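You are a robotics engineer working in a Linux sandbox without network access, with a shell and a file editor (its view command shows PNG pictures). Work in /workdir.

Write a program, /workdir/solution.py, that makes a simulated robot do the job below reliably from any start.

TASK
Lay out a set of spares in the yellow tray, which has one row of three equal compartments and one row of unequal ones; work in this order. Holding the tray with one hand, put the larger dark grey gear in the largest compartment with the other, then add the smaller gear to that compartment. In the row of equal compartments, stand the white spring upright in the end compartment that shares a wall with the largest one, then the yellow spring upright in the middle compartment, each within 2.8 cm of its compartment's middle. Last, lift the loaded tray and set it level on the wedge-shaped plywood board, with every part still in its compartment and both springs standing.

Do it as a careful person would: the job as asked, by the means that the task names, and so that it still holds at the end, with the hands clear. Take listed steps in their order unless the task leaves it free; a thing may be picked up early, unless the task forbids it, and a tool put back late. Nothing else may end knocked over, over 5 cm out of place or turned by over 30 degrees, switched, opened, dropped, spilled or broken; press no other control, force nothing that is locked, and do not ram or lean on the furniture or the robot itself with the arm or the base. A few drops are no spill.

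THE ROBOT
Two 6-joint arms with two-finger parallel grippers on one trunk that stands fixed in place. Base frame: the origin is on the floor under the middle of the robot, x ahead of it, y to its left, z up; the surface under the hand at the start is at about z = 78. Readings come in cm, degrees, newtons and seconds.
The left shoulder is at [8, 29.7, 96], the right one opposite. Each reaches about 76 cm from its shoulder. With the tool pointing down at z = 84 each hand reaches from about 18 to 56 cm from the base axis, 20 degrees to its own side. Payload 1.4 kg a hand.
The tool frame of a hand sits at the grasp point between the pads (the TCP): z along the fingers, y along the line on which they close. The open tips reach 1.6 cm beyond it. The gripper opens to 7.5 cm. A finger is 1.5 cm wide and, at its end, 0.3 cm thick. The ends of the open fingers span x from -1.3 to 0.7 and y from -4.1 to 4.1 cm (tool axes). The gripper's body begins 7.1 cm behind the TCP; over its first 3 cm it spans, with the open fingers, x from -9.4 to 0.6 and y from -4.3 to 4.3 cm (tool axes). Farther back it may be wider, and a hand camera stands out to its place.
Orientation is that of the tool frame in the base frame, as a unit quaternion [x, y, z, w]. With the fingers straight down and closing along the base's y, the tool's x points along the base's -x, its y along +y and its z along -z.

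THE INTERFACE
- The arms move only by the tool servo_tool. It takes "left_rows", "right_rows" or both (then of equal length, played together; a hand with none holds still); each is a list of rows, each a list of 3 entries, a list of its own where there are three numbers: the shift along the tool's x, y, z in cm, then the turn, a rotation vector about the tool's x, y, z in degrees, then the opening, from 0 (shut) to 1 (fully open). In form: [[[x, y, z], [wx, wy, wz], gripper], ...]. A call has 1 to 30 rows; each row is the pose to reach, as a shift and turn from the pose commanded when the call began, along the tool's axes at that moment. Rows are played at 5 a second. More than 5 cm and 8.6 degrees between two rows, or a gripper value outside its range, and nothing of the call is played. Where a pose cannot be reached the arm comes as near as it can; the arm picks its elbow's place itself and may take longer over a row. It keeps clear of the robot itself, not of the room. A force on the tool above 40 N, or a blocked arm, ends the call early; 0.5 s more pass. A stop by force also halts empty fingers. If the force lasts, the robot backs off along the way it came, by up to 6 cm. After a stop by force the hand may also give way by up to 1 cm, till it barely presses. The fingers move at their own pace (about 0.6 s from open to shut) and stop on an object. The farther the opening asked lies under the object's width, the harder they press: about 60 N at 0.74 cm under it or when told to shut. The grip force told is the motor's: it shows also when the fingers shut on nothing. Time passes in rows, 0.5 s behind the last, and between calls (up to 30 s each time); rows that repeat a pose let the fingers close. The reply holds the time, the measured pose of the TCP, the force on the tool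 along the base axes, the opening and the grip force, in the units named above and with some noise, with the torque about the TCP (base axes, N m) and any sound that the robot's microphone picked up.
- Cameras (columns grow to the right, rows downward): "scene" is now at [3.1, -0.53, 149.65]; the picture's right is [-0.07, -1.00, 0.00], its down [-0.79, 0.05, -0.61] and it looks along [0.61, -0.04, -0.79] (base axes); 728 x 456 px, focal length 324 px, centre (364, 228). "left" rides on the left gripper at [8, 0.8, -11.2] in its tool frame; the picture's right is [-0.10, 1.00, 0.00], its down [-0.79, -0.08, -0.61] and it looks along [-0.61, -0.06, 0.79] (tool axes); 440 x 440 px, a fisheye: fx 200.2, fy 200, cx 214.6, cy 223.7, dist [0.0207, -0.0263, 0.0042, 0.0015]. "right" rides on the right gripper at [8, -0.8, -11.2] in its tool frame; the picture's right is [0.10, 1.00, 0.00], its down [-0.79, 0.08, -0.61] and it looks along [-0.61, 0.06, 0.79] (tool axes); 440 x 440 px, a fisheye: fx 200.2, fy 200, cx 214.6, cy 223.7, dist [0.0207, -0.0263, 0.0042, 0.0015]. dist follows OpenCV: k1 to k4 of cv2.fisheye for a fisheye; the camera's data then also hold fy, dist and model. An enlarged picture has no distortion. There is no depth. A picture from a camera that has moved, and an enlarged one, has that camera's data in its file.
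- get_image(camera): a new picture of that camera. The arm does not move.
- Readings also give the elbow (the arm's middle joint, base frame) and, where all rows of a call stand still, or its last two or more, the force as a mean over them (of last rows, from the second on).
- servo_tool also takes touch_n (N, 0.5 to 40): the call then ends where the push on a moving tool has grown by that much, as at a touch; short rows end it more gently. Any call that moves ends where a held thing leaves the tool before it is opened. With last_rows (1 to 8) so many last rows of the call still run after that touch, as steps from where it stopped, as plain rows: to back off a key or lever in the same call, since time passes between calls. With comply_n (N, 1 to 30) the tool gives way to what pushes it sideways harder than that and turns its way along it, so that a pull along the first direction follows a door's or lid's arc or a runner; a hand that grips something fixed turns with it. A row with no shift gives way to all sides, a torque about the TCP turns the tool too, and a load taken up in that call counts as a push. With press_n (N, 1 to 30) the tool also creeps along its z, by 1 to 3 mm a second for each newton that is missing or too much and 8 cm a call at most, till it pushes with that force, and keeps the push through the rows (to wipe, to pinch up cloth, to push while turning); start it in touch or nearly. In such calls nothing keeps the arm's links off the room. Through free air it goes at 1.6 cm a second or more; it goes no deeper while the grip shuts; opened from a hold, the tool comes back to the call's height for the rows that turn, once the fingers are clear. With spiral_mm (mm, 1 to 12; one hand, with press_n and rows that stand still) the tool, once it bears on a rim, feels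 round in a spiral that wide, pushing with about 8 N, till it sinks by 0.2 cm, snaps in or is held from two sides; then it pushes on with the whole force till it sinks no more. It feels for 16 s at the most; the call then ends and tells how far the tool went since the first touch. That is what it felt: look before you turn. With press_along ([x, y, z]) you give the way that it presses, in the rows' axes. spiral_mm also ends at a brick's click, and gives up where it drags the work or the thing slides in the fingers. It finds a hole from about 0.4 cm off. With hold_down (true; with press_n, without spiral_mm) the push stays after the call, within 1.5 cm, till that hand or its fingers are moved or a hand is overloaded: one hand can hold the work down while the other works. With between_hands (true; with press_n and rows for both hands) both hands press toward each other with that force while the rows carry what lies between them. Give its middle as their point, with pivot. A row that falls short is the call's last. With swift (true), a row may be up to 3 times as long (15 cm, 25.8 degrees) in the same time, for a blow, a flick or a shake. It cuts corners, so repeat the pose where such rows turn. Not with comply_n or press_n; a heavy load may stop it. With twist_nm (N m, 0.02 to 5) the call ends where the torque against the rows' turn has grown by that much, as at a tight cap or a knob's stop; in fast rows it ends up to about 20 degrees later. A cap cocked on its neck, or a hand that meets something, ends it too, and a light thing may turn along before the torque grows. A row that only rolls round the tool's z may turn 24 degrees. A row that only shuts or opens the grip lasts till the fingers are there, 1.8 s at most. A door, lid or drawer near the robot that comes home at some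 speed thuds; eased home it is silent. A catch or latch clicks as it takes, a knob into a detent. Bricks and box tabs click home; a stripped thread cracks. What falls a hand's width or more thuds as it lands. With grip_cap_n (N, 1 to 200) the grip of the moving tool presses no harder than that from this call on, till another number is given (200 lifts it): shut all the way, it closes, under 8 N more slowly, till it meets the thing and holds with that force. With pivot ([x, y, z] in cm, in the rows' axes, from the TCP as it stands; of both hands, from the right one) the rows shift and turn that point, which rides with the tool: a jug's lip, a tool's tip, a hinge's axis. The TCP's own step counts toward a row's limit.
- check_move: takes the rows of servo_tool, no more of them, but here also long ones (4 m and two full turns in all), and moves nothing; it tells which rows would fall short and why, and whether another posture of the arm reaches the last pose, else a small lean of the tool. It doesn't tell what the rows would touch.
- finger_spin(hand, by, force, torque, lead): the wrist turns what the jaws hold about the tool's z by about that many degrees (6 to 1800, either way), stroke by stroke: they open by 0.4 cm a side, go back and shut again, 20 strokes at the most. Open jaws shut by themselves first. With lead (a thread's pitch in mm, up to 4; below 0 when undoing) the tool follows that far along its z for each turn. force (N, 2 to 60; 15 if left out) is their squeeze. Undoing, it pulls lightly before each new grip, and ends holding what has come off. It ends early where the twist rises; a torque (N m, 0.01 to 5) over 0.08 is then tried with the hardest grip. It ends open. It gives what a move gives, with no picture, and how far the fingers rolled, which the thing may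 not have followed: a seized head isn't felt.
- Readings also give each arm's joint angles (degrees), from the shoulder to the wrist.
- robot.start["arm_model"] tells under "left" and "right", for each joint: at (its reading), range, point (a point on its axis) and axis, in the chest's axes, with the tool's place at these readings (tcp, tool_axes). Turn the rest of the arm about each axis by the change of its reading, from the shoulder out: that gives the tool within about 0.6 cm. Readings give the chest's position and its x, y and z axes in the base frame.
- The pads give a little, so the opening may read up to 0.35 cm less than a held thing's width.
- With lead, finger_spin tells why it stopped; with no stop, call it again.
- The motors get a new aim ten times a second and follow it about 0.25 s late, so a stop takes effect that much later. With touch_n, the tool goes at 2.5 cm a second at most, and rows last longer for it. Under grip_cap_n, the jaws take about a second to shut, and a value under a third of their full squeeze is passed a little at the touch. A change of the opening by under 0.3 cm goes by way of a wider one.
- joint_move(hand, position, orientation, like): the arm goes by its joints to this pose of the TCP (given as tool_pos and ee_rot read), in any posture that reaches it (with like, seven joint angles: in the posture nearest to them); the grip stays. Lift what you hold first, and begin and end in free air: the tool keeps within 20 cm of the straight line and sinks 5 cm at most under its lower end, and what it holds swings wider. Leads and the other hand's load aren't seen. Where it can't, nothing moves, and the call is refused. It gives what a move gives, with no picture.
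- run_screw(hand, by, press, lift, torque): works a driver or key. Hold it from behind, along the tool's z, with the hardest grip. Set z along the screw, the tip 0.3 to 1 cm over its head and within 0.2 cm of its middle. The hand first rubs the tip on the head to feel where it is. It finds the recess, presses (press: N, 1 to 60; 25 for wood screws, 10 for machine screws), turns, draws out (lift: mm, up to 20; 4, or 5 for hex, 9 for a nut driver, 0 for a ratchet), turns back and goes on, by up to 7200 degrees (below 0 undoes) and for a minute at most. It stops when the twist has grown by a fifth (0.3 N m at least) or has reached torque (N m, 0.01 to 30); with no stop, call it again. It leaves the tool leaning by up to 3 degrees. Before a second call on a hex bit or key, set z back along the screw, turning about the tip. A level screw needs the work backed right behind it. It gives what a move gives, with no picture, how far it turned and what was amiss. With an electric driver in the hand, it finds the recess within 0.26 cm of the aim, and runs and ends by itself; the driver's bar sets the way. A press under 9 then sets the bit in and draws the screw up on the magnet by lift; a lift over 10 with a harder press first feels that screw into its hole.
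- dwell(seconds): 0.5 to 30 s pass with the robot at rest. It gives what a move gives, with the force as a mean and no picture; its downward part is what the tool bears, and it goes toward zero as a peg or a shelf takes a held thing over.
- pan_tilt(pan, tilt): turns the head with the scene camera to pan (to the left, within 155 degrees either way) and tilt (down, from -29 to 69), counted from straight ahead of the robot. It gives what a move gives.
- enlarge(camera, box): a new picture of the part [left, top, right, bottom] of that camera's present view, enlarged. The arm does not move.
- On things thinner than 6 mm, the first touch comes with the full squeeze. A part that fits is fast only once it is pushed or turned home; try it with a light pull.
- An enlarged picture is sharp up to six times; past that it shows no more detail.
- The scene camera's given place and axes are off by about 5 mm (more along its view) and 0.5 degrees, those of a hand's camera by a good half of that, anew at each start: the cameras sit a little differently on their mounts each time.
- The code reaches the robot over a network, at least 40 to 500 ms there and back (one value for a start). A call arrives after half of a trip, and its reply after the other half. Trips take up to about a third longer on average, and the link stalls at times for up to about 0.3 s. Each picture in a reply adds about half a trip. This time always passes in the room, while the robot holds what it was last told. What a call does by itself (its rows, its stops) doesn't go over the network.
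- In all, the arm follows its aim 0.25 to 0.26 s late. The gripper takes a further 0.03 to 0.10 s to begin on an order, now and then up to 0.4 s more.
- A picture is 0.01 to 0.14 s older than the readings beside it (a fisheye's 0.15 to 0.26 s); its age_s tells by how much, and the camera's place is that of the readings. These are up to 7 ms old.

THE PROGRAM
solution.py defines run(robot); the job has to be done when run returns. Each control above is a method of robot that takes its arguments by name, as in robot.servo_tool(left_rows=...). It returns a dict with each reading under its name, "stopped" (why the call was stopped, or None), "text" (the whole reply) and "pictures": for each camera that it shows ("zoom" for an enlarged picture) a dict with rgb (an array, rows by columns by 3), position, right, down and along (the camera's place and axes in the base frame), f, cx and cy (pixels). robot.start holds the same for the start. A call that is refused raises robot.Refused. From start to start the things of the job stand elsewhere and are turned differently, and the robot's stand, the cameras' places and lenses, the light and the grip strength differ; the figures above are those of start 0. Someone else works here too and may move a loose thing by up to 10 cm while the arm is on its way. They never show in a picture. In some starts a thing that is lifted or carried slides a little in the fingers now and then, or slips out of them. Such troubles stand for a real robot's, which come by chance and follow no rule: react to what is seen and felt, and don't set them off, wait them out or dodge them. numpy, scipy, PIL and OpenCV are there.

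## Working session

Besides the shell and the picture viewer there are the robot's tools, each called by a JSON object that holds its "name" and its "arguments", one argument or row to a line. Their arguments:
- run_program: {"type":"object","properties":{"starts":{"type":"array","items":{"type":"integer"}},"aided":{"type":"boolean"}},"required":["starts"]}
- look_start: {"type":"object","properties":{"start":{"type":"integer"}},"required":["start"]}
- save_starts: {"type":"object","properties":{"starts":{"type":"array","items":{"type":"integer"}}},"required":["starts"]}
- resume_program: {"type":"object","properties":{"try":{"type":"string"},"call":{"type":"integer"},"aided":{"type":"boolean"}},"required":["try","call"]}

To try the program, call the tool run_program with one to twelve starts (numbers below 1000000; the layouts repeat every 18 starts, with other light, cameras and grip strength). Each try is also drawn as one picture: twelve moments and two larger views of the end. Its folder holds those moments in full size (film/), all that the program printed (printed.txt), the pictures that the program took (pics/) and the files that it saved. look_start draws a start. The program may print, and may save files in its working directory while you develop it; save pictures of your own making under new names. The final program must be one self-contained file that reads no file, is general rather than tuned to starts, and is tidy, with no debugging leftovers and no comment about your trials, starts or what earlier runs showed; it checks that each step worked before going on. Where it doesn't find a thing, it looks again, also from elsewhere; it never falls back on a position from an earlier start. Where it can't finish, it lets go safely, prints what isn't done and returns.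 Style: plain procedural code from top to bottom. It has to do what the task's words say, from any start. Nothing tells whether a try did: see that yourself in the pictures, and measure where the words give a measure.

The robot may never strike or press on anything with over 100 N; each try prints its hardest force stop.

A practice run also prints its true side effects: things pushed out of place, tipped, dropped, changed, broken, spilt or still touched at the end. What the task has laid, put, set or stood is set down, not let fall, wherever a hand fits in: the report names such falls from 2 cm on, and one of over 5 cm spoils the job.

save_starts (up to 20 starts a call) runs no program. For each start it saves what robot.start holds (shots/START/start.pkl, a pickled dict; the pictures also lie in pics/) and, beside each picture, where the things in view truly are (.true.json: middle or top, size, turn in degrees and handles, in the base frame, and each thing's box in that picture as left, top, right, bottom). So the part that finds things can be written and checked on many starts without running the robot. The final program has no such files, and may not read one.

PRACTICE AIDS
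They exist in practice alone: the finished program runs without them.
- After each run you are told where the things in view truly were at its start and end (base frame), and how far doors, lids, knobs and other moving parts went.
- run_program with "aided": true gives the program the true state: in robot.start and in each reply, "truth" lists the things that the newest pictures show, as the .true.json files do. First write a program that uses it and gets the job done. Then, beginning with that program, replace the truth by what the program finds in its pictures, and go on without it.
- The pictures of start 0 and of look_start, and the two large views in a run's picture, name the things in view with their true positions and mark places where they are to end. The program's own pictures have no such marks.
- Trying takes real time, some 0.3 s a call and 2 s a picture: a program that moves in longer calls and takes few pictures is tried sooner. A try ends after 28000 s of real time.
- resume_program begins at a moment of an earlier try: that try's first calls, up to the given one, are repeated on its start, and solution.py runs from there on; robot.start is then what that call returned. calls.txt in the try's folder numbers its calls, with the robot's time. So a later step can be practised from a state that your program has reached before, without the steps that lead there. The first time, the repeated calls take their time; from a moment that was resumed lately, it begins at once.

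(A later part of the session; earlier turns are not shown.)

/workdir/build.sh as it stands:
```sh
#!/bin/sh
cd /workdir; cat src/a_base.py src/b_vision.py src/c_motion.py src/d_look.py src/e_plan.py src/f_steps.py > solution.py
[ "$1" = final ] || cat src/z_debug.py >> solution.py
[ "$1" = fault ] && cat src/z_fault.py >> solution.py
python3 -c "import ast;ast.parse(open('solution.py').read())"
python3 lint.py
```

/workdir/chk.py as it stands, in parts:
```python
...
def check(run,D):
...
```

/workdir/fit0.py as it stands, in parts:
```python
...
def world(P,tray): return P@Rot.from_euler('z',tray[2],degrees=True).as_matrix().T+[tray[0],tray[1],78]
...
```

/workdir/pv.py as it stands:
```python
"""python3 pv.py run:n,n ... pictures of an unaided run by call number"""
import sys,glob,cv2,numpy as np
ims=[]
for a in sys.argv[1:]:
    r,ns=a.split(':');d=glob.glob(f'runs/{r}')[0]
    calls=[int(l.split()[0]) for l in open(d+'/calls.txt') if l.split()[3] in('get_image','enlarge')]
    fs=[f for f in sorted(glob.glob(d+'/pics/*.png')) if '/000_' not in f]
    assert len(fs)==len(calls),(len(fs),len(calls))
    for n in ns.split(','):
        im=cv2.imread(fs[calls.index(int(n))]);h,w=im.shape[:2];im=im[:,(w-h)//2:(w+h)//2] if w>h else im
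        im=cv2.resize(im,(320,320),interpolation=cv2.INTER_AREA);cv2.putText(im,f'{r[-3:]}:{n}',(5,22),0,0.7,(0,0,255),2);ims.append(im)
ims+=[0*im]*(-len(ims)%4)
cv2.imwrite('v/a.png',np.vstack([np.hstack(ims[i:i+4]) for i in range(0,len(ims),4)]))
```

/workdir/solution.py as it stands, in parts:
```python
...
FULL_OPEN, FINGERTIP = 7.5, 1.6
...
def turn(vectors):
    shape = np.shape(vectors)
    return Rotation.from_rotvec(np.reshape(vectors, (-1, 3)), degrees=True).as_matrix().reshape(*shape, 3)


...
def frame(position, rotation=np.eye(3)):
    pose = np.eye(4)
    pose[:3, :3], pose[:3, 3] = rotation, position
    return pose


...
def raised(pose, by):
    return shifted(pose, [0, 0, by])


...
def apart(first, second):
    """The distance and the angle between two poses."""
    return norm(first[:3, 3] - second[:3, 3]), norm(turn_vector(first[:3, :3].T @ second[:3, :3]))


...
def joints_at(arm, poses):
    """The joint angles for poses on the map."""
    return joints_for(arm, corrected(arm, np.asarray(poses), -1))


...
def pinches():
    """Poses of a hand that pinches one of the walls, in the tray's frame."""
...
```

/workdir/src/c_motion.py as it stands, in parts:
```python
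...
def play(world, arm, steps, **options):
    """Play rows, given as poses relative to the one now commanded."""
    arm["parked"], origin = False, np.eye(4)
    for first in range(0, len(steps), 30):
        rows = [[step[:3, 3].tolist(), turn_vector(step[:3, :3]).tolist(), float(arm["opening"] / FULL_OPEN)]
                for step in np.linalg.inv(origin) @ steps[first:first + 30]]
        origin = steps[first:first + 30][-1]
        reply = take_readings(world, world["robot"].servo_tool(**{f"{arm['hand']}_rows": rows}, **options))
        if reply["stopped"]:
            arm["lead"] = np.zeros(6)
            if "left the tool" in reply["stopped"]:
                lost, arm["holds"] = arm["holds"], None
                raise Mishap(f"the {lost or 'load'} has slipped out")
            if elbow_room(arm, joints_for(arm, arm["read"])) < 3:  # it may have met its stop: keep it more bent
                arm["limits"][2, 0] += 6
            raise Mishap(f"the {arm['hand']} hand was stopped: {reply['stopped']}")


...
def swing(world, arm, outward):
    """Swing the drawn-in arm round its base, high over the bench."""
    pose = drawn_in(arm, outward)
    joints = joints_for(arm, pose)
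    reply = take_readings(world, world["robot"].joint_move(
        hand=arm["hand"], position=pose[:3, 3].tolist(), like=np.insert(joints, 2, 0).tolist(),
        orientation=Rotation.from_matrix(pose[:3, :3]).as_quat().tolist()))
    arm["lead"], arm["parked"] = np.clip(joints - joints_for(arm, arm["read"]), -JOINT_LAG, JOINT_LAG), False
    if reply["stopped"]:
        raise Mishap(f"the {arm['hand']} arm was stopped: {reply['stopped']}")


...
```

{"name": "resume_program", "arguments": {
  "try": "046_start700025",
  "call": 323,
  "aided": true
}}

```text
start 700025: the program ran to its end; ended at 756 s after 63 calls; force stops 0; side effects: none; picture: runs/055_start700025/film.png
truly, at the start (base frame, cm): pinion gear middle [51.0, -15.0, 78.7], turned -90.0 degrees; parts tray middle [53.8, -2.5, 79.5], turned 22.0 degrees; parts tray large compartment top [58.6, -4.1, 78.2], turned 22.0 degrees; pinion gear middle [62.4, 36.0, 78.7], turned 128.0 degrees; shock spring middle [54.9, 13.2, 80.2], turned -54.0 degrees; parts tray top [53.8, -2.5, 78.4], turned 22.0 degrees; shock spring middle [46.8, 27.0, 80.2], turned 51.0 degrees; plywood offcut middle [58.0, -34.5, 78.4], turned 158.0 degrees; insulating tape middle [56.0, 35.3, 78.9], turned -90.0 degrees
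truly, at the end (base frame, cm): pinion gear middle [60.5, -29.2, 79.9], turned -141.0 degrees; parts tray middle [57.4, -34.1, 80.3], turned 90.0 degrees; parts tray large compartment top [60.7, -30.2, 79.0], turned 90.0 degrees; pinion gear middle [60.4, -32.8, 79.9], turned 32.0 degrees; shock spring middle [54.5, -29.0, 81.4], turned -116.0 degrees; parts tray top [57.4, -34.1, 79.2], turned 90.0 degrees; shock spring middle [54.2, -34.8, 81.4], turned -21.0 degrees; plywood offcut middle [58.0, -34.5, 78.4], turned 158.0 degrees
truly, parts that move: motor fan rotor turns from 0 (shut) to 360 (open) degrees: 0 at the start, 0 to 0 on the way, 0 at the end; left battery strap turns from 0 (shut) to 100 (open) degrees: -0 at the start, -0 to -0 on the way, -0 at the end; rear left wheel hub turns from 0 (shut) to 360 (open) degrees: 0 at the start, 0 to 0 on the way, 0 at the end; rear left body pad turns from -12 (shut) to 12 (open) degrees: -0 at the start, -0 to -0 on the way, -0 at the end
forced [45.46387508 40.19154213]
Done: the loaded tray stands on the board.
```

```bash
cd /workdir && ./build.sh; cat >> solution.py <<'E'
LEAST_ELBOW_BEND = 26.0
_ptm = plan_tray_move
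def plan_tray_move(world, *a):
    plan = _ptm(world, *a)
    arm = world['right']
    if arm['limits'][2, 0] < 28:
        want = frame([59.13, -0.75, 80.9], Rotation.from_quat([-0.385, 0.883, 0.111, 0.246]).as_matrix())
        g = min(pinches(), key=lambda g: np.dot(apart(world['tray'] @ g, want), [1, 0.2]))
        gs = [g @ frame([0,0,FINGERTIP]) @ frame([0,0,0],turn([0,t,0])) @ frame([0,0,-FINGERTIP]) for t in np.arange(-8,8,0.1)]
        g = min(gs, key=lambda g: abs(joints_at(arm, raised(world['tray'] @ g, 3.3))[2] - 26))
        print('forced', joints_at(arm, [world['tray'] @ g, raised(world['tray'] @ g, 3.3)])[:, 2])
        return arm, g, plan[2]
    return plan
_er = elbow_room
def elbow_room(arm, joints):
    return _er(arm, joints) + (8 if joints.ndim > 1 and arm['holds'] == 'tray' and arm['limits'][2, 0] < 28 else 0)
_car = carrying
def carrying(arm, tray, height):
    return _car(arm, tray, height + (1.5 if height > 3 and arm['limits'][2, 0] < 28 else 0))
E
```

```text
(no output)
```

{"name": "resume_program", "arguments": {
  "try": "046_start700025",
  "call": 323,
  "aided": true
}}

```text
start 700025: the program ran to its end; ended at 874 s after 115 calls; force stops 1, the hardest at 40 N; side effects: none; picture: runs/056_start700025/film.png
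truly, at the start (base frame, cm): pinion gear middle [51.0, -15.0, 78.7], turned -90.0 degrees; parts tray middle [53.8, -2.5, 79.5], turned 22.0 degrees; parts tray large compartment top [58.6, -4.1, 78.2], turned 22.0 degrees; pinion gear middle [62.4, 36.0, 78.7], turned 128.0 degrees; shock spring middle [54.9, 13.2, 80.2], turned -54.0 degrees; parts tray top [53.8, -2.5, 78.4], turned 22.0 degrees; shock spring middle [46.8, 27.0, 80.2], turned 51.0 degrees; plywood offcut middle [58.0, -34.5, 78.4], turned 158.0 degrees; insulating tape middle [56.0, 35.3, 78.9], turned -90.0 degrees
truly, at the end (base frame, cm): pinion gear middle [60.6, -29.0, 79.9], turned -140.0 degrees; parts tray middle [57.7, -34.1, 80.3], turned 91.0 degrees; parts tray large compartment top [60.8, -30.2, 79.0], turned 91.0 degrees; pinion gear middle [60.5, -32.5, 79.9], turned 33.0 degrees; shock spring middle [54.5, -28.9, 81.4], turned -116.0 degrees; parts tray top [57.7, -34.1, 79.2], turned 91.0 degrees; shock spring middle [54.4, -34.7, 81.4], turned -20.0 degrees; plywood offcut middle [58.0, -34.5, 78.4], turned 158.0 degrees
truly, parts that move: left battery strap turns from 0 (shut) to 100 (open) degrees: -0 at the start, -0 to -0 on the way, -0 at the end; motor fan rotor turns from 0 (shut) to 360 (open) degrees: 0 at the start, 0 to 0 on the way, 0 at the end; rear left wheel hub turns from 0 (shut) to 360 (open) degrees: 0 at the start, 0 to 0 on the way, 0 at the end; rear left body pad turns from -12 (shut) to 12 (open) degrees: -0 at the start, -0 to -0 on the way, -0 at the end
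forced [35.50226819 26.42313302]
Looking again, as the right hand does not get down to its place.
forced [35.64273962 26.01019937]
Looking again, as the right hand was stopped: stopped in row 6 (right hand): the force on the tool passed its limit at 40 N (the readings are from after the stop); the commanded pose is now the measured one.
Done: the loaded tray stands on the board.
```

```bash
cd /workdir && ./build.sh final && wc -l solution.py && awk 'length>120' solution.py | wc -l && grep -n -i -E "pickle|truth|debug|open\(|imwrite|\.save|start0|EASY_ELBOW" solution.py; cp solution.py solution_057.py.bak; md5sum solution.py; cat chk.py
```

```text
1920 solution.py
0
0a3d77b9465a5be73e383823c50583ec  solution.py
import numpy as np, glob, cv2
def check(run,D):
    tiles=[]
    for s,(T,g1,g2,s1,s2,B) in D.items():
        a=np.radians(T[2]);R=np.array([[np.cos(a),np.sin(a)],[-np.sin(a),np.cos(a)]])
        f=lambda p:R@(np.array(p)-T[:2])
        ins=lambda p:0.2<p[0]<7.8 and -6.2<p[1]<-0.1
        print(s,'gears in largest:',ins(f(g1)),ins(f(g2)),' spring off middle: %.1f %.1f'%(np.linalg.norm(f(s1)-(5.25,3.15)),np.linalg.norm(f(s2)-(0,3.15))),' tray off board middle %.1f'%np.linalg.norm(np.array(T[:2])-B))
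        im=cv2.imread(sorted(glob.glob(f'runs/{run}_start{s}/pics/*_zoom.png'))[-1])[:,110:620]
        im=cv2.resize(im,(340,304),interpolation=cv2.INTER_AREA);cv2.putText(im,str(s),(5,22),0,0.7,(0,0,255),2);tiles.append(im)
    tiles+=[0*im]*(-len(tiles)%4)
    cv2.imwrite('v/ends.png',np.vstack([np.hstack(tiles[i:i+4]) for i in range(0,len(tiles),4)]))
```

{"name": "run_program", "arguments": {
  "starts": [700026,700027,700028,700029,700030,700031,700032,700033,700034,700035,700036,700037]
}}

```text
start 700026: the program ran to its end; ended at 477 s after 230 calls; force stops 0; side effects: none; picture: runs/057_start700026/film.png
truly, at the start (base frame, cm): pinion gear middle [37.8, 6.1, 78.7], turned -97.0 degrees; parts tray middle [45.3, 26.1, 79.5], turned 28.0 degrees; parts tray large compartment top [50.3, 25.1, 78.2], turned 28.0 degrees; pinion gear middle [38.2, 53.6, 78.7], turned 40.0 degrees; shock spring middle [55.6, 44.8, 80.2], turned 2.0 degrees; parts tray top [45.3, 26.1, 78.4], turned 28.0 degrees; shock spring middle [49.6, 44.3, 80.2], turned 171.0 degrees; plywood offcut middle [50.3, -13.4, 78.4], turned -154.0 degrees; insulating tape middle [46.0, 57.9, 78.9], turned -90.0 degrees; hex driver middle [75.3, -37.0, 79.2], turned -2.0 degrees; hex driver middle [75.0, -40.2, 79.2], turned 1.0 degrees
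truly, at the end (base frame, cm): pinion gear middle [46.7, -7.8, 79.9], turned -92.0 degrees; parts tray middle [49.5, -14.1, 80.3], turned 140.0 degrees; parts tray large compartment top [48.6, -9.1, 79.0], turned 140.0 degrees; pinion gear middle [49.3, -12.7, 80.1], turned 140.0 degrees; shock spring middle [43.7, -13.2, 81.4], turned -28.0 degrees; parts tray top [49.5, -14.1, 79.2], turned 140.0 degrees; shock spring middle [47.4, -16.6, 81.4], turned 124.0 degrees; plywood offcut middle [50.3, -13.4, 78.4], turned -154.0 degrees; insulating tape middle [46.0, 57.9, 78.9], turned -90.0 degrees; marker pen middle [42.0, -83.0, 78.9], turned -70.0 degrees
truly, parts that move: motor fan rotor turns from 0 (shut) to 360 (open) degrees: 0 at the start, 0 to 0 on the way, 0 at the end; left battery strap turns from 0 (shut) to 100 (open) degrees: -0 at the start, -0 to -0 on the way, -0 at the end; front left body pad turns from -12 (shut) to 12 (open) degrees: -0 at the start, -0 to -0 on the way, -0 at the end; front left steering knuckle turns from -18 (shut) to 18 (open) degrees: 0 at the start, 0 to 0 on the way, 0 at the end; front left wheel hub turns from 0 (shut) to 360 (open) degrees: -0 at the start, -0 to -0 on the way, -0 at the end; rear left wheel hub turns from 0 (shut) to 360 (open) degrees: 0 at the start, 0 to 0 on the way, 0 at the end; rear left body pad turns from -12 (shut) to 12 (open) degrees: -0 at the start, -0 to -0 on the way, -0 at the end
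Looking again, as the smaller gear has slipped out.
Done: the loaded tray stands on the board.

start 700027: the program ran to its end; ended at 520 s after 277 calls; force stops 0; side effects: none; picture: runs/057_start700027/film.png
truly, at the start (base frame, cm): pinion gear middle [46.6, -2.3, 78.7], turned -65.0 degrees; parts tray middle [57.5, 0.9, 79.5], turned -80.0 degrees; parts tray large compartment top [55.0, -3.5, 78.2], turned -80.0 degrees; pinion gear middle [52.6, 23.3, 78.7], turned -171.0 degrees; shock spring middle [52.5, 34.5, 80.2], turned 178.0 degrees; parts tray top [57.5, 0.9, 78.4], turned -80.0 degrees; shock spring middle [49.7, 18.1, 80.2], turned -29.0 degrees; plywood offcut middle [42.7, -29.9, 78.4], turned -137.0 degrees; insulating tape middle [46.0, 42.3, 78.9], turned -90.0 degrees
truly, at the end (base frame, cm): pinion gear middle [38.3, -24.0, 79.9], turned 25.0 degrees; parts tray middle [41.9, -29.8, 80.3], turned 149.0 degrees; parts tray large compartment top [40.3, -25.0, 79.0], turned 149.0 degrees; pinion gear middle [42.2, -26.2, 79.9], turned 180.0 degrees; shock spring middle [35.7, -29.8, 81.4], turned 137.0 degrees; parts tray top [41.9, -29.8, 79.2], turned 149.0 degrees; shock spring middle [39.7, -32.2, 81.4], turned -42.0 degrees; plywood offcut middle [42.7, -29.9, 78.4], turned -137.0 degrees; insulating tape middle [46.0, 42.3, 78.9], turned -90.0 degrees; marker pen middle [42.0, -88.0, 78.9], turned -70.0 degrees
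truly, parts that move: front left steering knuckle turns from -18 (shut) to 18 (open) degrees: 0 at the start, 0 to 0 on the way, 0 at the end; motor fan rotor turns from 0 (shut) to 360 (open) degrees: 0 at the start, 0 to 0 on the way, 0 at the end; front left wheel hub turns from 0 (shut) to 360 (open) degrees: -0 at the start, -0 to -0 on the way, -0 at the end; rear left wheel hub turns from 0 (shut) to 360 (open) degrees: 0 at the start, 0 to 0 on the way, 0 at the end; rear left body pad turns from -12 (shut) to 12 (open) degrees: -0 at the start, -0 to -0 on the way, -0 at the end; front left body pad turns from -12 (shut) to 12 (open) degrees: -0 at the start, -0 to -0 on the way, -0 at the end; left battery strap turns from 0 (shut) to 100 (open) degrees: -0 at the start, -0 to -0 on the way, -0 at the end
Looking again, as the larger gear is not where it should be.
Looking again, as the larger gear has slipped out.
Done: the loaded tray stands on the board.

start 700028: the program ran to its end; ended at 386 s after 210 calls; force stops 0; side effects: none; picture: runs/057_start700028/film.png
truly, at the start (base frame, cm): pinion gear middle [37.4, -0.7, 78.7], turned 151.0 degrees; parts tray middle [51.2, 10.2, 79.5], turned -153.0 degrees; parts tray large compartment top [46.3, 11.2, 78.2], turned -153.0 degrees; pinion gear middle [44.8, 27.1, 78.7], turned 115.0 degrees; shock spring middle [45.4, 31.5, 80.2], turned 16.0 degrees; parts tray top [51.2, 10.2, 78.4], turned -153.0 degrees; shock spring middle [39.4, 41.8, 80.2], turned -63.0 degrees; plywood offcut middle [43.3, -20.2, 78.4], turned -135.0 degrees; insulating tape middle [46.0, 47.2, 78.9], turned -90.0 degrees
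truly, at the end (base frame, cm): pinion gear middle [41.5, -14.0, 79.9], turned 157.0 degrees; parts tray middle [42.7, -20.6, 80.3], turned 131.0 degrees; parts tray large compartment top [42.6, -15.5, 79.0], turned 131.0 degrees; pinion gear middle [44.3, -17.6, 79.9], turned 25.0 degrees; shock spring middle [36.9, -18.6, 81.4], turned -6.0 degrees; parts tray top [42.7, -20.6, 79.2], turned 131.0 degrees; shock spring middle [40.3, -22.5, 81.4], turned -119.0 degrees; plywood offcut middle [43.3, -20.2, 78.4], turned -135.0 degrees; insulating tape middle [46.0, 47.2, 78.9], turned -90.0 degrees; marker pen middle [42.0, -88.0, 78.9], turned -70.0 degrees
truly, parts that move: front left steering knuckle turns from -18 (shut) to 18 (open) degrees: 0 at the start, 0 to 0 on the way, 0 at the end; front left body pad turns from -12 (shut) to 12 (open) degrees: -0 at the start, -0 to -0 on the way, -0 at the end; rear left body pad turns from -12 (shut) to 12 (open) degrees: -0 at the start, -0 to -0 on the way, -0 at the end; motor fan rotor turns from 0 (shut) to 360 (open) degrees: 0 at the start, 0 to 0 on the way, 0 at the end; rear left wheel hub turns from 0 (shut) to 360 (open) degrees: 0 at the start, 0 to 0 on the way, 0 at the end; front left wheel hub turns from 0 (shut) to 360 (open) degrees: -0 at the start, -0 to -0 on the way, -0 at the end; left battery strap turns from 0 (shut) to 100 (open) degrees: -0 at the start, -0 to -0 on the way, -0 at the end
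Looking again, as the tray is not where it should be.
Done: the loaded tray stands on the board.

start 700029: the program ran to its end; ended at 455 s after 261 calls; force stops 0; side effects: none; picture: runs/057_start700029/film.png
truly, at the start (base frame, cm): pinion gear middle [63.2, -12.6, 78.7], turned 128.0 degrees; parts tray middle [57.3, 7.1, 79.5], turned 154.0 degrees; parts tray large compartment top [55.2, 11.7, 78.2], turned 154.0 degrees; pinion gear middle [57.8, 22.7, 78.7], turned 109.0 degrees; shock spring middle [53.8, 32.3, 80.2], turned 122.0 degrees; parts tray top [57.3, 7.1, 78.4], turned 154.0 degrees; shock spring middle [43.7, 10.6, 80.2], turned -140.0 degrees; plywood offcut middle [55.5, -27.7, 78.4], turned 119.0 degrees; insulating tape middle [56.0, 39.4, 78.9], turned -90.0 degrees
truly, at the end (base frame, cm): pinion gear middle [60.8, -24.6, 79.9], turned 80.0 degrees; parts tray middle [55.2, -27.2, 80.3], turned 59.0 degrees; parts tray large compartment top [60.0, -25.5, 79.0], turned 59.0 degrees; pinion gear middle [58.5, -27.4, 79.9], turned -6.0 degrees; shock spring middle [55.2, -21.3, 81.4], turned 9.0 degrees; parts tray top [55.2, -27.2, 79.2], turned 59.0 degrees; shock spring middle [52.2, -26.0, 81.4], turned 129.0 degrees; plywood offcut middle [55.5, -27.7, 78.4], turned 119.0 degrees
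truly, parts that move: front left wheel hub turns from 0 (shut) to 360 (open) degrees: -0 at the start, -0 to -0 on the way, -0 at the end; front left steering knuckle turns from -18 (shut) to 18 (open) degrees: 0 at the start, 0 to 0 on the way, 0 at the end; motor fan rotor turns from 0 (shut) to 360 (open) degrees: 0 at the start, 0 to 0 on the way, 0 at the end; left battery strap turns from 0 (shut) to 100 (open) degrees: -0 at the start, -0 to -0 on the way, -0 at the end; rear left body pad turns from -12 (shut) to 12 (open) degrees: -0 at the start, -0 to -0 on the way, -0 at the end; front left body pad turns from -12 (shut) to 12 (open) degrees: -0 at the start, -0 to -0 on the way, -0 at the end; rear left wheel hub turns from 0 (shut) to 360 (open) degrees: 0 at the start, 0 to 0 on the way, 0 at the end
Looking again, as the larger gear has slipped out.
Done: the loaded tray stands on the board.

start 700030: the program ran to its end; ended at 461 s after 218 calls; force stops 0; side effects: none; picture: runs/057_start700030/film.png
truly, at the start (base frame, cm): pinion gear middle [34.6, 0.8, 78.7], turned -52.0 degrees; parts tray middle [49.5, 8.8, 79.5], turned 70.0 degrees; parts tray large compartment top [53.9, 11.3, 78.2], turned 70.0 degrees; pinion gear middle [56.0, 52.2, 78.7], turned -161.0 degrees; shock spring middle [44.3, 33.4, 80.2], turned 63.0 degrees; parts tray top [49.5, 8.8, 78.4], turned 70.0 degrees; shock spring middle [38.2, 33.5, 80.2], turned -30.0 degrees; plywood offcut middle [50.4, -12.9, 78.4], turned -70.0 degrees; insulating tape middle [46.0, 57.8, 78.9], turned -90.0 degrees
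truly, at the end (base frame, cm): pinion gear middle [55.2, -12.7, 79.9], turned -110.0 degrees; parts tray middle [50.6, -13.4, 80.3], turned 60.0 degrees; parts tray large compartment top [55.3, -11.6, 79.0], turned 60.0 degrees; pinion gear middle [54.7, -10.1, 79.9], turned 129.0 degrees; shock spring middle [50.3, -7.4, 81.4], turned -39.0 degrees; parts tray top [50.6, -13.4, 79.2], turned 60.0 degrees; shock spring middle [47.7, -11.8, 81.4], turned -142.0 degrees; plywood offcut middle [50.4, -12.9, 78.4], turned -70.0 degrees; insulating tape middle [46.0, 57.8, 78.9], turned -90.0 degrees; marker pen middle [42.0, -83.0, 78.9], turned -70.0 degrees
truly, parts that move: front left steering knuckle turns from -18 (shut) to 18 (open) degrees: 0 at the start, 0 to 0 on the way, 0 at the end; front left body pad turns from -12 (shut) to 12 (open) degrees: -0 at the start, -0 to -0 on the way, -0 at the end; motor fan rotor turns from 0 (shut) to 360 (open) degrees: 0 at the start, 0 to 0 on the way, 0 at the end; rear left body pad turns from -12 (shut) to 12 (open) degrees: -0 at the start, -0 to -0 on the way, -0 at the end; front left wheel hub turns from 0 (shut) to 360 (open) degrees: -0 at the start, -0 to -0 on the way, -0 at the end; rear left wheel hub turns from 0 (shut) to 360 (open) degrees: 0 at the start, 0 to 0 on the way, 0 at the end
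Looking again, as the larger gear has slipped out.
Looking again, as the larger gear has slipped out.
Done: the loaded tray stands on the board.

start 700031: the program ran to its end; ended at 495 s after 295 calls; force stops 0; side effects: none; picture: runs/057_start700031/film.png
truly, at the start (base frame, cm): pinion gear middle [39.7, -4.1, 78.7], turned -92.0 degrees; parts tray middle [59.0, 5.0, 79.5], turned -46.0 degrees; parts tray large compartment top [59.4, 0.0, 78.2], turned -46.0 degrees; pinion gear middle [57.9, 20.7, 78.7], turned -25.0 degrees; shock spring middle [54.7, 32.4, 80.2], turned 20.0 degrees; parts tray top [59.0, 5.0, 78.4], turned -46.0 degrees; shock spring middle [53.1, 28.2, 80.2], turned -140.0 degrees; plywood offcut middle [49.6, -28.1, 78.4], turned -119.0 degrees; insulating tape middle [51.0, 42.4, 78.9], turned -90.0 degrees
truly, at the end (base frame, cm): pinion gear middle [45.6, -22.8, 79.9], turned -88.0 degrees; parts tray middle [49.1, -28.4, 80.3], turned 150.0 degrees; parts tray large compartment top [47.3, -23.7, 79.0], turned 150.0 degrees; pinion gear middle [49.4, -25.2, 79.9], turned -45.0 degrees; shock spring middle [43.4, -28.7, 81.4], turned -14.0 degrees; parts tray top [49.1, -28.4, 79.2], turned 150.0 degrees; shock spring middle [47.7, -31.4, 81.4], turned -153.0 degrees; plywood offcut middle [49.6, -28.1, 78.4], turned -119.0 degrees
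truly, parts that move: left battery strap turns from 0 (shut) to 100 (open) degrees: -0 at the start, -0 to -0 on the way, -0 at the end; motor fan rotor turns from 0 (shut) to 360 (open) degrees: 0 at the start, 0 to 0 on the way, 0 at the end; rear left body pad turns from -12 (shut) to 12 (open) degrees: -0 at the start, -0 to -0 on the way, -0 at the end; front left wheel hub turns from 0 (shut) to 360 (open) degrees: -0 at the start, -0 to -0 on the way, -0 at the end; front left steering knuckle turns from -18 (shut) to 18 (open) degrees: 0 at the start, 0 to 0 on the way, 0 at the end; rear left wheel hub turns from 0 (shut) to 360 (open) degrees: 0 at the start, 0 to 0 on the way, 0 at the end; front left body pad turns from -12 (shut) to 12 (open) degrees: -0 at the start, -0 to -0 on the way, -0 at the end
Looking again, as the tray has slipped out.
Looking again, as the larger gear is not where it should be.
Done: the loaded tray stands on the board.

start 700032: the program ran to its end; ended at 377 s after 216 calls; force stops 0; side effects: none; picture: runs/057_start700032/film.png
truly, at the start (base frame, cm): pinion gear middle [44.5, -16.6, 78.7], turned -11.0 degrees; parts tray middle [59.4, -3.2, 79.5], turned 23.0 degrees; parts tray large compartment top [64.2, -4.7, 78.2], turned 23.0 degrees; pinion gear middle [50.7, 14.8, 78.7], turned -104.0 degrees; shock spring middle [50.8, 19.2, 80.2], turned -149.0 degrees; parts tray top [59.4, -3.2, 78.4], turned 23.0 degrees; shock spring middle [40.9, 24.2, 80.2], turned -63.0 degrees; plywood offcut middle [46.3, -35.8, 78.4], turned -178.0 degrees; insulating tape middle [51.0, 32.2, 78.9], turned -90.0 degrees
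truly, at the end (base frame, cm): pinion gear middle [47.9, -29.7, 79.9], turned 74.0 degrees; parts tray middle [45.6, -35.9, 80.3], turned 110.0 degrees; parts tray large compartment top [47.2, -31.1, 79.0], turned 110.0 degrees; pinion gear middle [45.9, -32.6, 79.9], turned -15.0 degrees; shock spring middle [40.7, -32.1, 81.4], turned 178.0 degrees; parts tray top [45.6, -35.9, 79.2], turned 110.0 degrees; shock spring middle [42.8, -37.4, 81.4], turned -105.0 degrees; plywood offcut middle [46.3, -35.8, 78.4], turned -178.0 degrees
truly, parts that move: front left steering knuckle turns from -18 (shut) to 18 (open) degrees: 0 at the start, 0 to 0 on the way, 0 at the end; front left body pad turns from -12 (shut) to 12 (open) degrees: -0 at the start, -0 to -0 on the way, -0 at the end; motor fan rotor turns from 0 (shut) to 360 (open) degrees: 0 at the start, 0 to 0 on the way, 0 at the end; rear left body pad turns from -12 (shut) to 12 (open) degrees: -0 at the start, -0 to -0 on the way, -0 at the end; rear left wheel hub turns from 0 (shut) to 360 (open) degrees: 0 at the start, 0 to 0 on the way, 0 at the end; left battery strap turns from 0 (shut) to 100 (open) degrees: -0 at the start, -0 to -0 on the way, -0 at the end; front left wheel hub turns from 0 (shut) to 360 (open) degrees: -0 at the start, -0 to -0 on the way, -0 at the end
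Done: the loaded tray stands on the board.

start 700033: the program ran to its end; ended at 391 s after 230 calls; force stops 0; side effects: none; picture: runs/057_start700033/film.png
truly, at the start (base frame, cm): pinion gear middle [60.4, -15.5, 78.7], turned 126.0 degrees; parts tray middle [60.0, 4.8, 79.5], turned 179.0 degrees; parts tray large compartment top [56.1, 8.0, 78.2], turned 179.0 degrees; pinion gear middle [44.4, 14.9, 78.7], turned -58.0 degrees; shock spring middle [54.2, 15.1, 80.2], turned -55.0 degrees; parts tray top [60.0, 4.8, 78.4], turned 179.0 degrees; shock spring middle [48.9, 16.2, 80.2], turned 133.0 degrees; plywood offcut middle [55.0, -31.9, 78.4], turned 3.0 degrees; insulating tape middle [52.1, 38.0, 78.9], turned -90.0 degrees
truly, at the end (base frame, cm): pinion gear middle [54.4, -25.2, 79.9], turned 68.0 degrees; parts tray middle [55.6, -31.6, 80.3], turned 130.0 degrees; parts tray large compartment top [55.5, -26.5, 79.0], turned 130.0 degrees; pinion gear middle [56.6, -28.5, 79.9], turned -84.0 degrees; shock spring middle [49.8, -29.6, 81.4], turned -72.0 degrees; parts tray top [55.6, -31.6, 79.2], turned 130.0 degrees; shock spring middle [53.0, -33.7, 81.4], turned 118.0 degrees; plywood offcut middle [55.0, -31.9, 78.4], turned 3.0 degrees
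truly, parts that move: front left steering knuckle turns from -18 (shut) to 18 (open) degrees: 0 at the start, 0 to 0 on the way, 0 at the end; rear left body pad turns from -12 (shut) to 12 (open) degrees: -0 at the start, -0 to -0 on the way, -0 at the end; motor fan rotor turns from 0 (shut) to 360 (open) degrees: 0 at the start, 0 to 0 on the way, 0 at the end; front left wheel hub turns from 0 (shut) to 360 (open) degrees: -0 at the start, -0 to -0 on the way, -0 at the end; left battery strap turns from 0 (shut) to 100 (open) degrees: -0 at the start, -0 to -0 on the way, -0 at the end; rear left wheel hub turns from 0 (shut) to 360 (open) degrees: 0 at the start, 0 to 0 on the way, 0 at the end
Looking again, as the larger gear is not where it should be.
Done: the loaded tray stands on the board.

start 700034: the program ran to its end; ended at 389 s after 229 calls; force stops 0; side effects: none; picture: runs/057_start700034/film.png
truly, at the start (base frame, cm): pinion gear middle [46.0, -7.6, 78.7], turned -90.0 degrees; parts tray middle [52.1, 4.0, 79.5], turned 18.0 degrees; parts tray large compartment top [56.8, 2.2, 78.2], turned 18.0 degrees; pinion gear middle [54.2, 33.6, 78.7], turned -26.0 degrees; shock spring middle [61.1, 32.5, 80.2], turned -100.0 degrees; parts tray top [52.1, 4.0, 78.4], turned 18.0 degrees; shock spring middle [45.9, 17.7, 80.2], turned -136.0 degrees; plywood offcut middle [43.0, -33.2, 78.4], turned 1.0 degrees; insulating tape middle [51.0, 42.6, 78.9], turned -90.0 degrees
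truly, at the end (base frame, cm): pinion gear middle [42.2, -26.5, 79.9], turned -102.0 degrees; parts tray middle [43.5, -32.8, 80.3], turned 130.0 degrees; parts tray large compartment top [43.5, -27.8, 79.0], turned 130.0 degrees; pinion gear middle [44.7, -29.7, 79.9], turned -87.0 degrees; shock spring middle [37.8, -31.0, 81.4], turned -149.0 degrees; parts tray top [43.5, -32.8, 79.2], turned 130.0 degrees; shock spring middle [41.0, -35.2, 81.4], turned -154.0 degrees; plywood offcut middle [43.1, -33.2, 78.4], turned 1.0 degrees
truly, parts that move: rear left body pad turns from -12 (shut) to 12 (open) degrees: -0 at the start, -0 to -0 on the way, -0 at the end; front left steering knuckle turns from -18 (shut) to 18 (open) degrees: 0 at the start, 0 to 0 on the way, 0 at the end; motor fan rotor turns from 0 (shut) to 360 (open) degrees: 0 at the start, 0 to 0 on the way, 0 at the end; rear left wheel hub turns from 0 (shut) to 360 (open) degrees: 0 at the start, 0 to 0 on the way, 0 at the end; front left wheel hub turns from 0 (shut) to 360 (open) degrees: -0 at the start, -0 to -0 on the way, -0 at the end; front left body pad turns from -12 (shut) to 12 (open) degrees: -0 at the start, -0 to -0 on the way, -0 at the end
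Done: the loaded tray stands on the board.

start 700035: the program ran to its end; ended at 449 s after 235 calls; force stops 0; side effects: none; picture: runs/057_start700035/film.png
truly, at the start (base frame, cm): pinion gear middle [60.9, -17.6, 78.7], turned 7.0 degrees; parts tray middle [56.5, -3.1, 79.5], turned -129.0 degrees; parts tray large compartment top [51.6, -4.1, 78.2], turned -129.0 degrees; pinion gear middle [47.7, 18.2, 78.7], turned -117.0 degrees; shock spring middle [62.5, 28.2, 80.2], turned -32.0 degrees; parts tray top [56.5, -3.1, 78.4], turned -129.0 degrees; shock spring middle [47.2, 23.3, 80.2], turned -99.0 degrees; plywood offcut middle [57.9, -37.0, 78.4], turned -95.0 degrees; insulating tape middle [56.0, 32.3, 78.9], turned -90.0 degrees
truly, at the end (base frame, cm): pinion gear middle [52.3, -33.2, 79.9], turned 54.0 degrees; parts tray middle [57.9, -37.2, 80.3], turned 170.0 degrees; parts tray large compartment top [54.6, -33.4, 79.0], turned 170.0 degrees; pinion gear middle [57.3, -34.0, 79.9], turned -143.0 degrees; shock spring middle [52.2, -39.5, 81.4], turned -9.0 degrees; parts tray top [57.9, -37.2, 79.2], turned 170.0 degrees; shock spring middle [57.2, -40.5, 81.4], turned -81.0 degrees; plywood offcut middle [57.9, -37.0, 78.4], turned -95.0 degrees
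truly, parts that move: rear left body pad turns from -12 (shut) to 12 (open) degrees: -0 at the start, -0 to -0 on the way, -0 at the end; left battery strap turns from 0 (shut) to 100 (open) degrees: -0 at the start, -0 to -0 on the way, -0 at the end; rear left wheel hub turns from 0 (shut) to 360 (open) degrees: 0 at the start, 0 to 0 on the way, 0 at the end; front left wheel hub turns from 0 (shut) to 360 (open) degrees: -0 at the start, -0 to -0 on the way, -0 at the end; front left steering knuckle turns from -18 (shut) to 18 (open) degrees: 0 at the start, 0 to 0 on the way, 0 at the end; motor fan rotor turns from 0 (shut) to 360 (open) degrees: 0 at the start, 0 to 0 on the way, 0 at the end; front left body pad turns from -12 (shut) to 12 (open) degrees: -0 at the start, -0 to -0 on the way, -0 at the end
Done: the loaded tray stands on the board.

start 700036: the program ran to its end; ended at 325 s after 183 calls; force stops 0; side effects: none; picture: runs/057_start700036/film.png
truly, at the start (base frame, cm): pinion gear middle [37.3, -19.0, 78.7], turned -57.0 degrees; parts tray middle [45.5, 2.4, 79.5], turned 132.0 degrees; parts tray large compartment top [45.3, 7.4, 78.2], turned 132.0 degrees; pinion gear middle [58.6, 27.6, 78.7], turned -7.0 degrees; shock spring middle [55.7, 20.3, 80.2], turned 141.0 degrees; parts tray top [45.5, 2.4, 78.4], turned 132.0 degrees; shock spring middle [45.5, 16.0, 80.2], turned -78.0 degrees; plywood offcut middle [52.9, -33.4, 78.4], turned -171.0 degrees; insulating tape middle [46.0, 37.4, 78.9], turned -90.0 degrees
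truly, at the end (base frame, cm): pinion gear middle [53.2, -26.7, 79.9], turned -70.0 degrees; parts tray middle [52.4, -33.4, 80.3], turned 110.0 degrees; parts tray large compartment top [54.1, -28.7, 79.0], turned 110.0 degrees; pinion gear middle [54.8, -30.9, 79.9], turned -75.0 degrees; shock spring middle [47.6, -29.5, 81.4], turned 111.0 degrees; parts tray top [52.4, -33.4, 79.2], turned 110.0 degrees; shock spring middle [49.4, -34.6, 81.4], turned -129.0 degrees; plywood offcut middle [52.9, -33.4, 78.4], turned -171.0 degrees; marker pen middle [42.0, -83.0, 78.9], turned -70.0 degrees; insulating tape middle [46.0, 37.4, 78.9], turned -90.0 degrees
truly, parts that move: front left steering knuckle turns from -18 (shut) to 18 (open) degrees: 0 at the start, 0 to 0 on the way, 0 at the end; rear left wheel hub turns from 0 (shut) to 360 (open) degrees: 0 at the start, 0 to 0 on the way, 0 at the end; rear left body pad turns from -12 (shut) to 12 (open) degrees: -0 at the start, -0 to -0 on the way, -0 at the end; left battery strap turns from 0 (shut) to 100 (open) degrees: -0 at the start, -0 to -0 on the way, -0 at the end; motor fan rotor turns from 0 (shut) to 360 (open) degrees: 0 at the start, 0 to 0 on the way, 0 at the end; front left wheel hub turns from 0 (shut) to 360 (open) degrees: -0 at the start, -0 to -0 on the way, -0 at the end; front left body pad turns from -12 (shut) to 12 (open) degrees: -0 at the start, -0 to -0 on the way, -0 at the end
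Done: the loaded tray stands on the board.

start 700037: the program ran to its end; ended at 602 s after 280 calls; force stops 0; side effects: none; picture: runs/057_start700037/film.png
truly, at the start (base frame, cm): pinion gear middle [55.4, -1.4, 78.7], turned -86.0 degrees; parts tray middle [43.0, 16.0, 79.5], turned 5.0 degrees; parts tray large compartment top [47.1, 13.1, 78.2], turned 5.0 degrees; pinion gear middle [59.3, 34.4, 78.7], turned -153.0 degrees; shock spring middle [55.1, 35.2, 80.2], turned 31.0 degrees; parts tray top [43.0, 16.0, 78.4], turned 5.0 degrees; shock spring middle [53.4, 30.4, 80.2], turned 48.0 degrees; plywood offcut middle [46.6, -26.3, 78.4], turned -7.0 degrees; insulating tape middle [46.0, 45.1, 78.9], turned -90.0 degrees
truly, at the end (base frame, cm): pinion gear middle [46.8, -19.9, 79.9], turned -98.0 degrees; parts tray middle [47.0, -26.4, 80.3], turned 121.0 degrees; parts tray large compartment top [47.8, -21.4, 79.0], turned 121.0 degrees; pinion gear middle [48.9, -23.6, 79.9], turned 157.0 degrees; shock spring middle [41.7, -23.6, 81.4], turned 76.0 degrees; parts tray top [47.0, -26.4, 79.2], turned 121.0 degrees; shock spring middle [44.3, -28.1, 81.4], turned 4.0 degrees; plywood offcut middle [46.6, -26.3, 78.4], turned -7.0 degrees; insulating tape middle [46.0, 45.1, 78.9], turned -90.0 degrees; marker pen middle [42.0, -88.0, 78.9], turned -70.0 degrees
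truly, parts that move: rear left body pad turns from -12 (shut) to 12 (open) degrees: -0 at the start, -0 to -0 on the way, -0 at the end; front left steering knuckle turns from -18 (shut) to 18 (open) degrees: 0 at the start, 0 to 0 on the way, 0 at the end; motor fan rotor turns from 0 (shut) to 360 (open) degrees: 0 at the start, 0 to 0 on the way, 0 at the end; front left body pad turns from -12 (shut) to 12 (open) degrees: -0 at the start, -0 to -0 on the way, -0 at the end; rear left wheel hub turns from 0 (shut) to 360 (open) degrees: 0 at the start, 0 to 0 on the way, 0 at the end; front left wheel hub turns from 0 (shut) to 360 (open) degrees: -0 at the start, -0 to -0 on the way, -0 at the end
Looking again, as the white spring has slipped out.
Done: the loaded tray stands on the board.
```

```bash
cd /workdir && cat > chk057.py <<'E'
from chk import check
check('057',{
700026:((49.5,-14.1,140),(46.7,-7.8),(49.3,-12.7),(43.7,-13.2),(47.4,-16.6),(50.3,-13.4)),
700027:((41.9,-29.8,149),(38.3,-24.0),(42.2,-26.2),(35.7,-29.8),(39.7,-32.2),(42.7,-29.9)),
700028:((42.7,-20.6,131),(41.5,-14.0),(44.3,-17.6),(36.9,-18.6),(40.3,-22.5),(43.3,-20.2)),
700029:((55.2,-27.2,59),(60.8,-24.6),(58.5,-27.4),(55.2,-21.3),(52.2,-26.0),(55.5,-27.7)),
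700030:((50.6,-13.4,60),(55.2,-12.7),(54.7,-10.1),(50.3,-7.4),(47.7,-11.8),(50.4,-12.9)),
700031:((49.1,-28.4,150),(45.6,-22.8),(49.4,-25.2),(43.4,-28.7),(47.7,-31.4),(49.6,-28.1)),
700032:((45.6,-35.9,110),(47.9,-29.7),(45.9,-32.6),(40.7,-32.1),(42.8,-37.4),(46.3,-35.8)),
700033:((55.6,-31.6,130),(54.4,-25.2),(56.6,-28.5),(49.8,-29.6),(53.0,-33.7),(55.0,-31.9)),
700034:((43.5,-32.8,130),(42.2,-26.5),(44.7,-29.7),(37.8,-31.0),(41.0,-35.2),(43.1,-33.2)),
700035:((57.9,-37.2,170),(52.3,-33.2),(57.3,-34.0),(52.2,-39.5),(57.2,-40.5),(57.9,-37.0)),
700036:((52.4,-33.4,110),(53.2,-26.7),(54.8,-30.9),(47.6,-29.5),(49.4,-34.6),(52.9,-33.4)),
700037:((47.0,-26.4,121),(46.8,-19.9),(48.9,-23.6),(41.7,-23.6),(44.3,-28.1),(46.6,-26.3))})
E
python3 chk057.py; for s in 26 27 29 30 37; do echo; echo $s; awk '{printf "%s%s ", ($4=="servo_tool"?"":$1),$4} END{print ""}' runs/057_start7000$s/calls.txt | sed 's/get_image/g/g; s/enlarge/e/g; s/joint_move/J/g; s/servo_tool /./g; s/dwell/d/g' | cut -c60-1100; done
```

```text
700026 gears in largest: True True  spring off middle: 0.3 0.1  tray off board middle 1.1
700027 gears in largest: True True  spring off middle: 0.1 0.7  tray off board middle 0.8
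700028 gears in largest: True True  spring off middle: 0.1 0.2  tray off board middle 0.7
700029 gears in largest: True True  spring off middle: 0.2 0.5  tray off board middle 0.6
700030 gears in largest: True True  spring off middle: 0.2 0.2  tray off board middle 0.5
700031 gears in largest: True True  spring off middle: 0.5 0.3  tray off board middle 0.6
700032 gears in largest: True True  spring off middle: 0.2 0.5  tray off board middle 0.7
700033 gears in largest: True True  spring off middle: 0.0 0.2  tray off board middle 0.7
700034 gears in largest: True True  spring off middle: 0.2 0.4  tray off board middle 0.6
700035 gears in largest: True True  spring off middle: 0.1 0.3  tray off board middle 0.2
700036 gears in largest: True True  spring off middle: 0.1 0.1  tray off board middle 0.5
700037 gears in largest: True True  spring off middle: 0.1 0.1  tray off board middle 0.4

26
 18J .20e 21g 22d 23g .25J 26J .28g ..31g .33g .35g .37g .39g .41g .43g .45g 46e .48g ...52g ..55J 56J .58g 59d 60g ..63g .65g 66J .68g 69e ..72g 73e ...77g .79g ....84g 85e .87g 88d 89g 90e ..93g 94e ...98g 99d 100g ....105J .....111J 112e 113e 114e 115e 116J .118g ..121g .123g 124J .126g 127e ..130g 131e ...135g ..........146g 147e .149J ...153J 154J .156g 157e ..160g 161e ...165g .167g ....172g 173e .175g 176d 177g 178e ..181g 182e ...186g .188g ....193g 194e .196g ..199g .201g .203g .205g .207g .209g .211g .213g 214e .216g .....222g ...226J 227e 228e 229e 230e 

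27
e 19g 20d 21g .23J 24J ..27g ..30g .32g .34g .36g .38g .40g .42g .44g 45e .47g ...51g .53g 54e ..57g 58e ....63g ....68g 69e .71J 72J ..75g ..78g .80g 81J .83g 84e ...88J ......95J 96e 97e 98e 99e 100J ..103g ..106g .108g 109J .111g 112e ..115g 116e .....122J .....128J 129e 130e 131e 132e 133J ..136g ..139g ..142g ..145g .147g ..150g .152g 153J .155g 156e ..159g 160e ...164g .166g ....171g 172e .174g 175e ..178g 179e ...183g .185g ....190g 191e .193J ....198J 199J .201g 202e ..205g 206e ...210g .212g ....217g 218e .220g 221e ..224g 225e ...229g .231g ....236g 237e .239J 240J ..243g ..246g .248g .250g .252g .254g .256g .258g .260g .262g 263e .265g ...269g ...273J 274e 275e 276e 277e 

29
 18J .20e 21g 22d 23g .25J 26J .28g ..31g .33g .35g .37g 38g .40g 41e .43g ...47g .49J 50J .52g 53d 54g 55e ..58g 59e .....65J 66e 67e 68e 69e 70J .72g 73e ..76g 77e ...81g .83g 84d 85g ....90g 91e .93g 94d 95g ..98g .100g 101J .103g 104e ..107g 108e .110g 111e ..114g 115e .117g 118e ..121g 122e ...126g .128g ....133g 134e .136g 137e ..140g 141e ...145g .147g .....153g 154e .156J ...160J 161J .163g 164d 165g 166e ..169g 170e .172g 173e ..176g 177e ...181g .183g .....189g 190e .192g 193e ..196g 197e .199g 200e ..203g 204e ...208g .210g ............223g 224e .226J 227J .229g ..232g .234g .236g .238g .240g .242g .244g .246g 247e .249g ...253g ...257J 258e 259e 260e 261e 

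30
 18J .20e 21g 22d 23g .25J 26J .28g 29e ..32g 33e .....39J 40e 41e 42e 43e 44J .46g 47e ..50g 51e ......58J 59e 60e 61e 62e 63J .65g 66e ..69g 70e ...74g ....79g 80e .82J 83J .85g ..88g .90g 91J .93g 94e ..97g 98e ...102g .104g .......112g 113e .115g 116e ..119g 120e ...124g .126g ....131g 132e .134J ...138J 139J .141g 142e ..145g 146e ...150g .152g ....157g 158e .160g 161e ..164g 165e ...169g .171g ....176g 177e .179J 180J ..183g ..186g .188g ..191g .193g .195g .197g .199g .201g .203g 204e .206g ...210g ...214J 215e 216e 217e 218e 

37
 18J .20e 21g 22d 23g .25J 26J .28g ..31g .33g .35g .37g .39g .41g .43g 44e .46g ...50g .52g 53d 54g 55e ..58g 59d 60g 61e ...65g ....70g 71e .73J 74J .76g 77d 78g ..81g .83g 84J .86g 87e ..90g 91e ...95g .97g .......105g 106e .108g 109e ..112g 113e ...117g .119g ....124g 125e .127J ...131J 132J .134g 135e ..138g 139e .141g 142e ..145g 146e .....152J 153e 154e 155e 156e 157J .159g 160e ..163g 164e ...168g ....173g 174e .176g 177d 178g 179e ..182g 183e ....188g 189d 190g ...........202g 203e .205g 206d 207g 208e ..211g 212e ...216g .218g ....223g 224e .226g 227e ..230g 231e ...235g .237g ....242g 243e .245J 246J .248g ..251g .253g .255g .257g .259g .261g .263g .265g 266e .268g ...272g ...276J 277e 278e 279e 280e 
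```

View /workdir/v/ends.png

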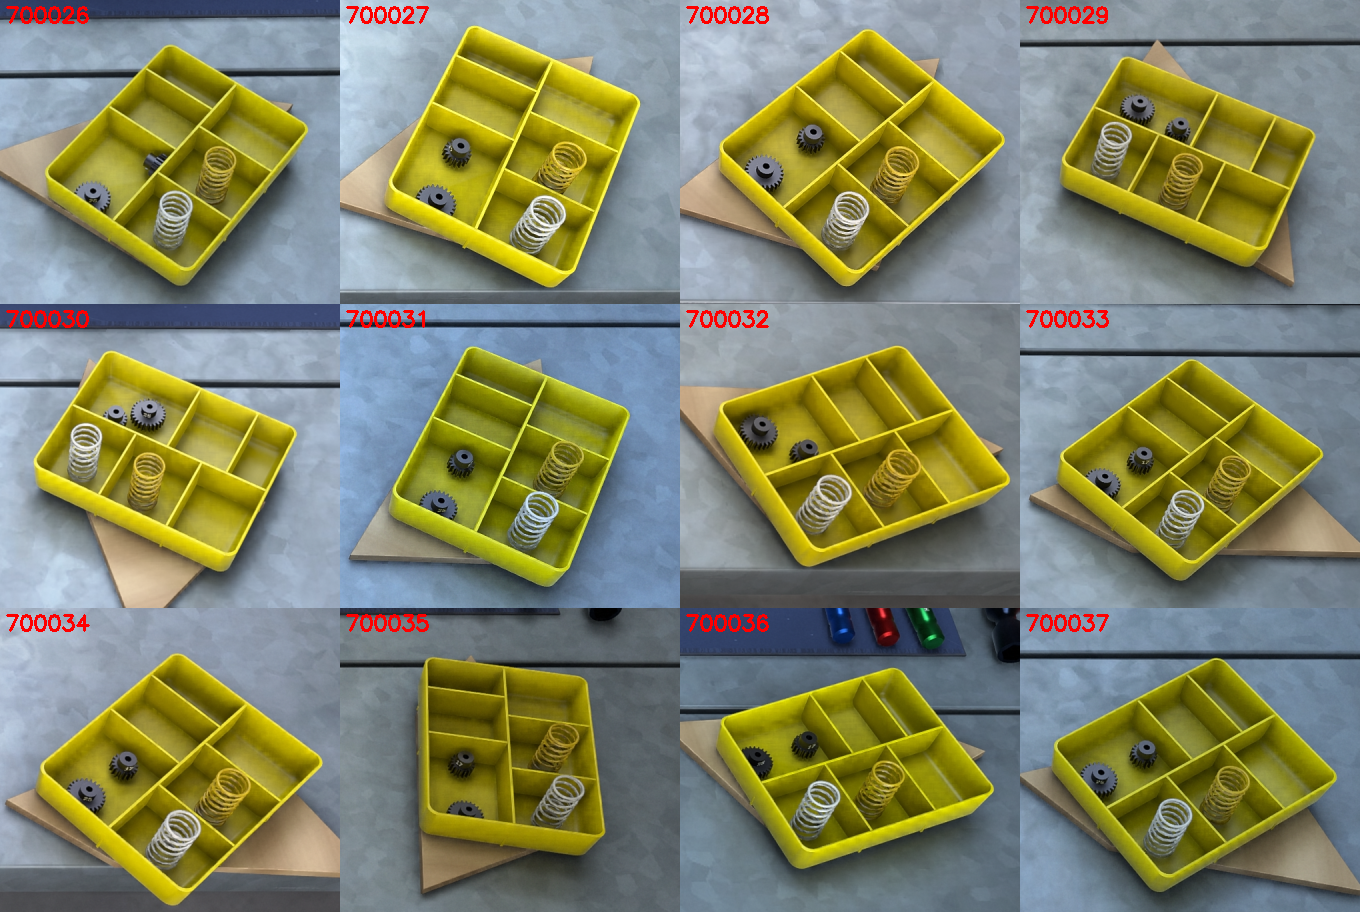

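```bash
cd /workdir && python3 pv.py 057_start700026:94,98,100,115,127,131,135,147 057_start700030:33,47,51,70 057_start700027:116 057_start700029:59 057_start700037:146,160; sed -n 130,150p runs/057_start700026/calls.txt | awk '{printf "%s:%s:%s ",$1,$2,substr($4,1,1)}'; echo; sed -n 33,40p runs/057_start700030/calls.txt | awk '{printf "%s:%s:%s ",$1,$2,substr($4,1,1)}'; echo; sed -n 51,58p runs/057_start700030/calls.txt | awk '{printf "%s:%s:%s ",$1,$2,substr($4,1,1)}'
```

```text
130:277.7:g 131:278.6:e 132:282.1:s 133:284.4:s 134:291.4:s 135:291.8:g 136:294.1:s 137:296.4:s 138:298.7:s 139:300.4:s 140:302.6:s 141:304.9:s 142:306.6:s 143:309.1:s 144:310.6:s 145:313.3:s 146:313.6:g 147:314.6:e 148:321.9:s 149:323.7:j 150:325.4:s 
33:72.0:e 34:75.1:s 35:78.2:s 36:79.9:s 37:82.5:s 38:87.5:s 39:89.3:j 40:89.6:e 
51:120.2:e 52:123.3:s 53:125.5:s 54:128.6:s 55:130.7:s 56:133.3:s 57:137.2:s 58:138.9:j 
```

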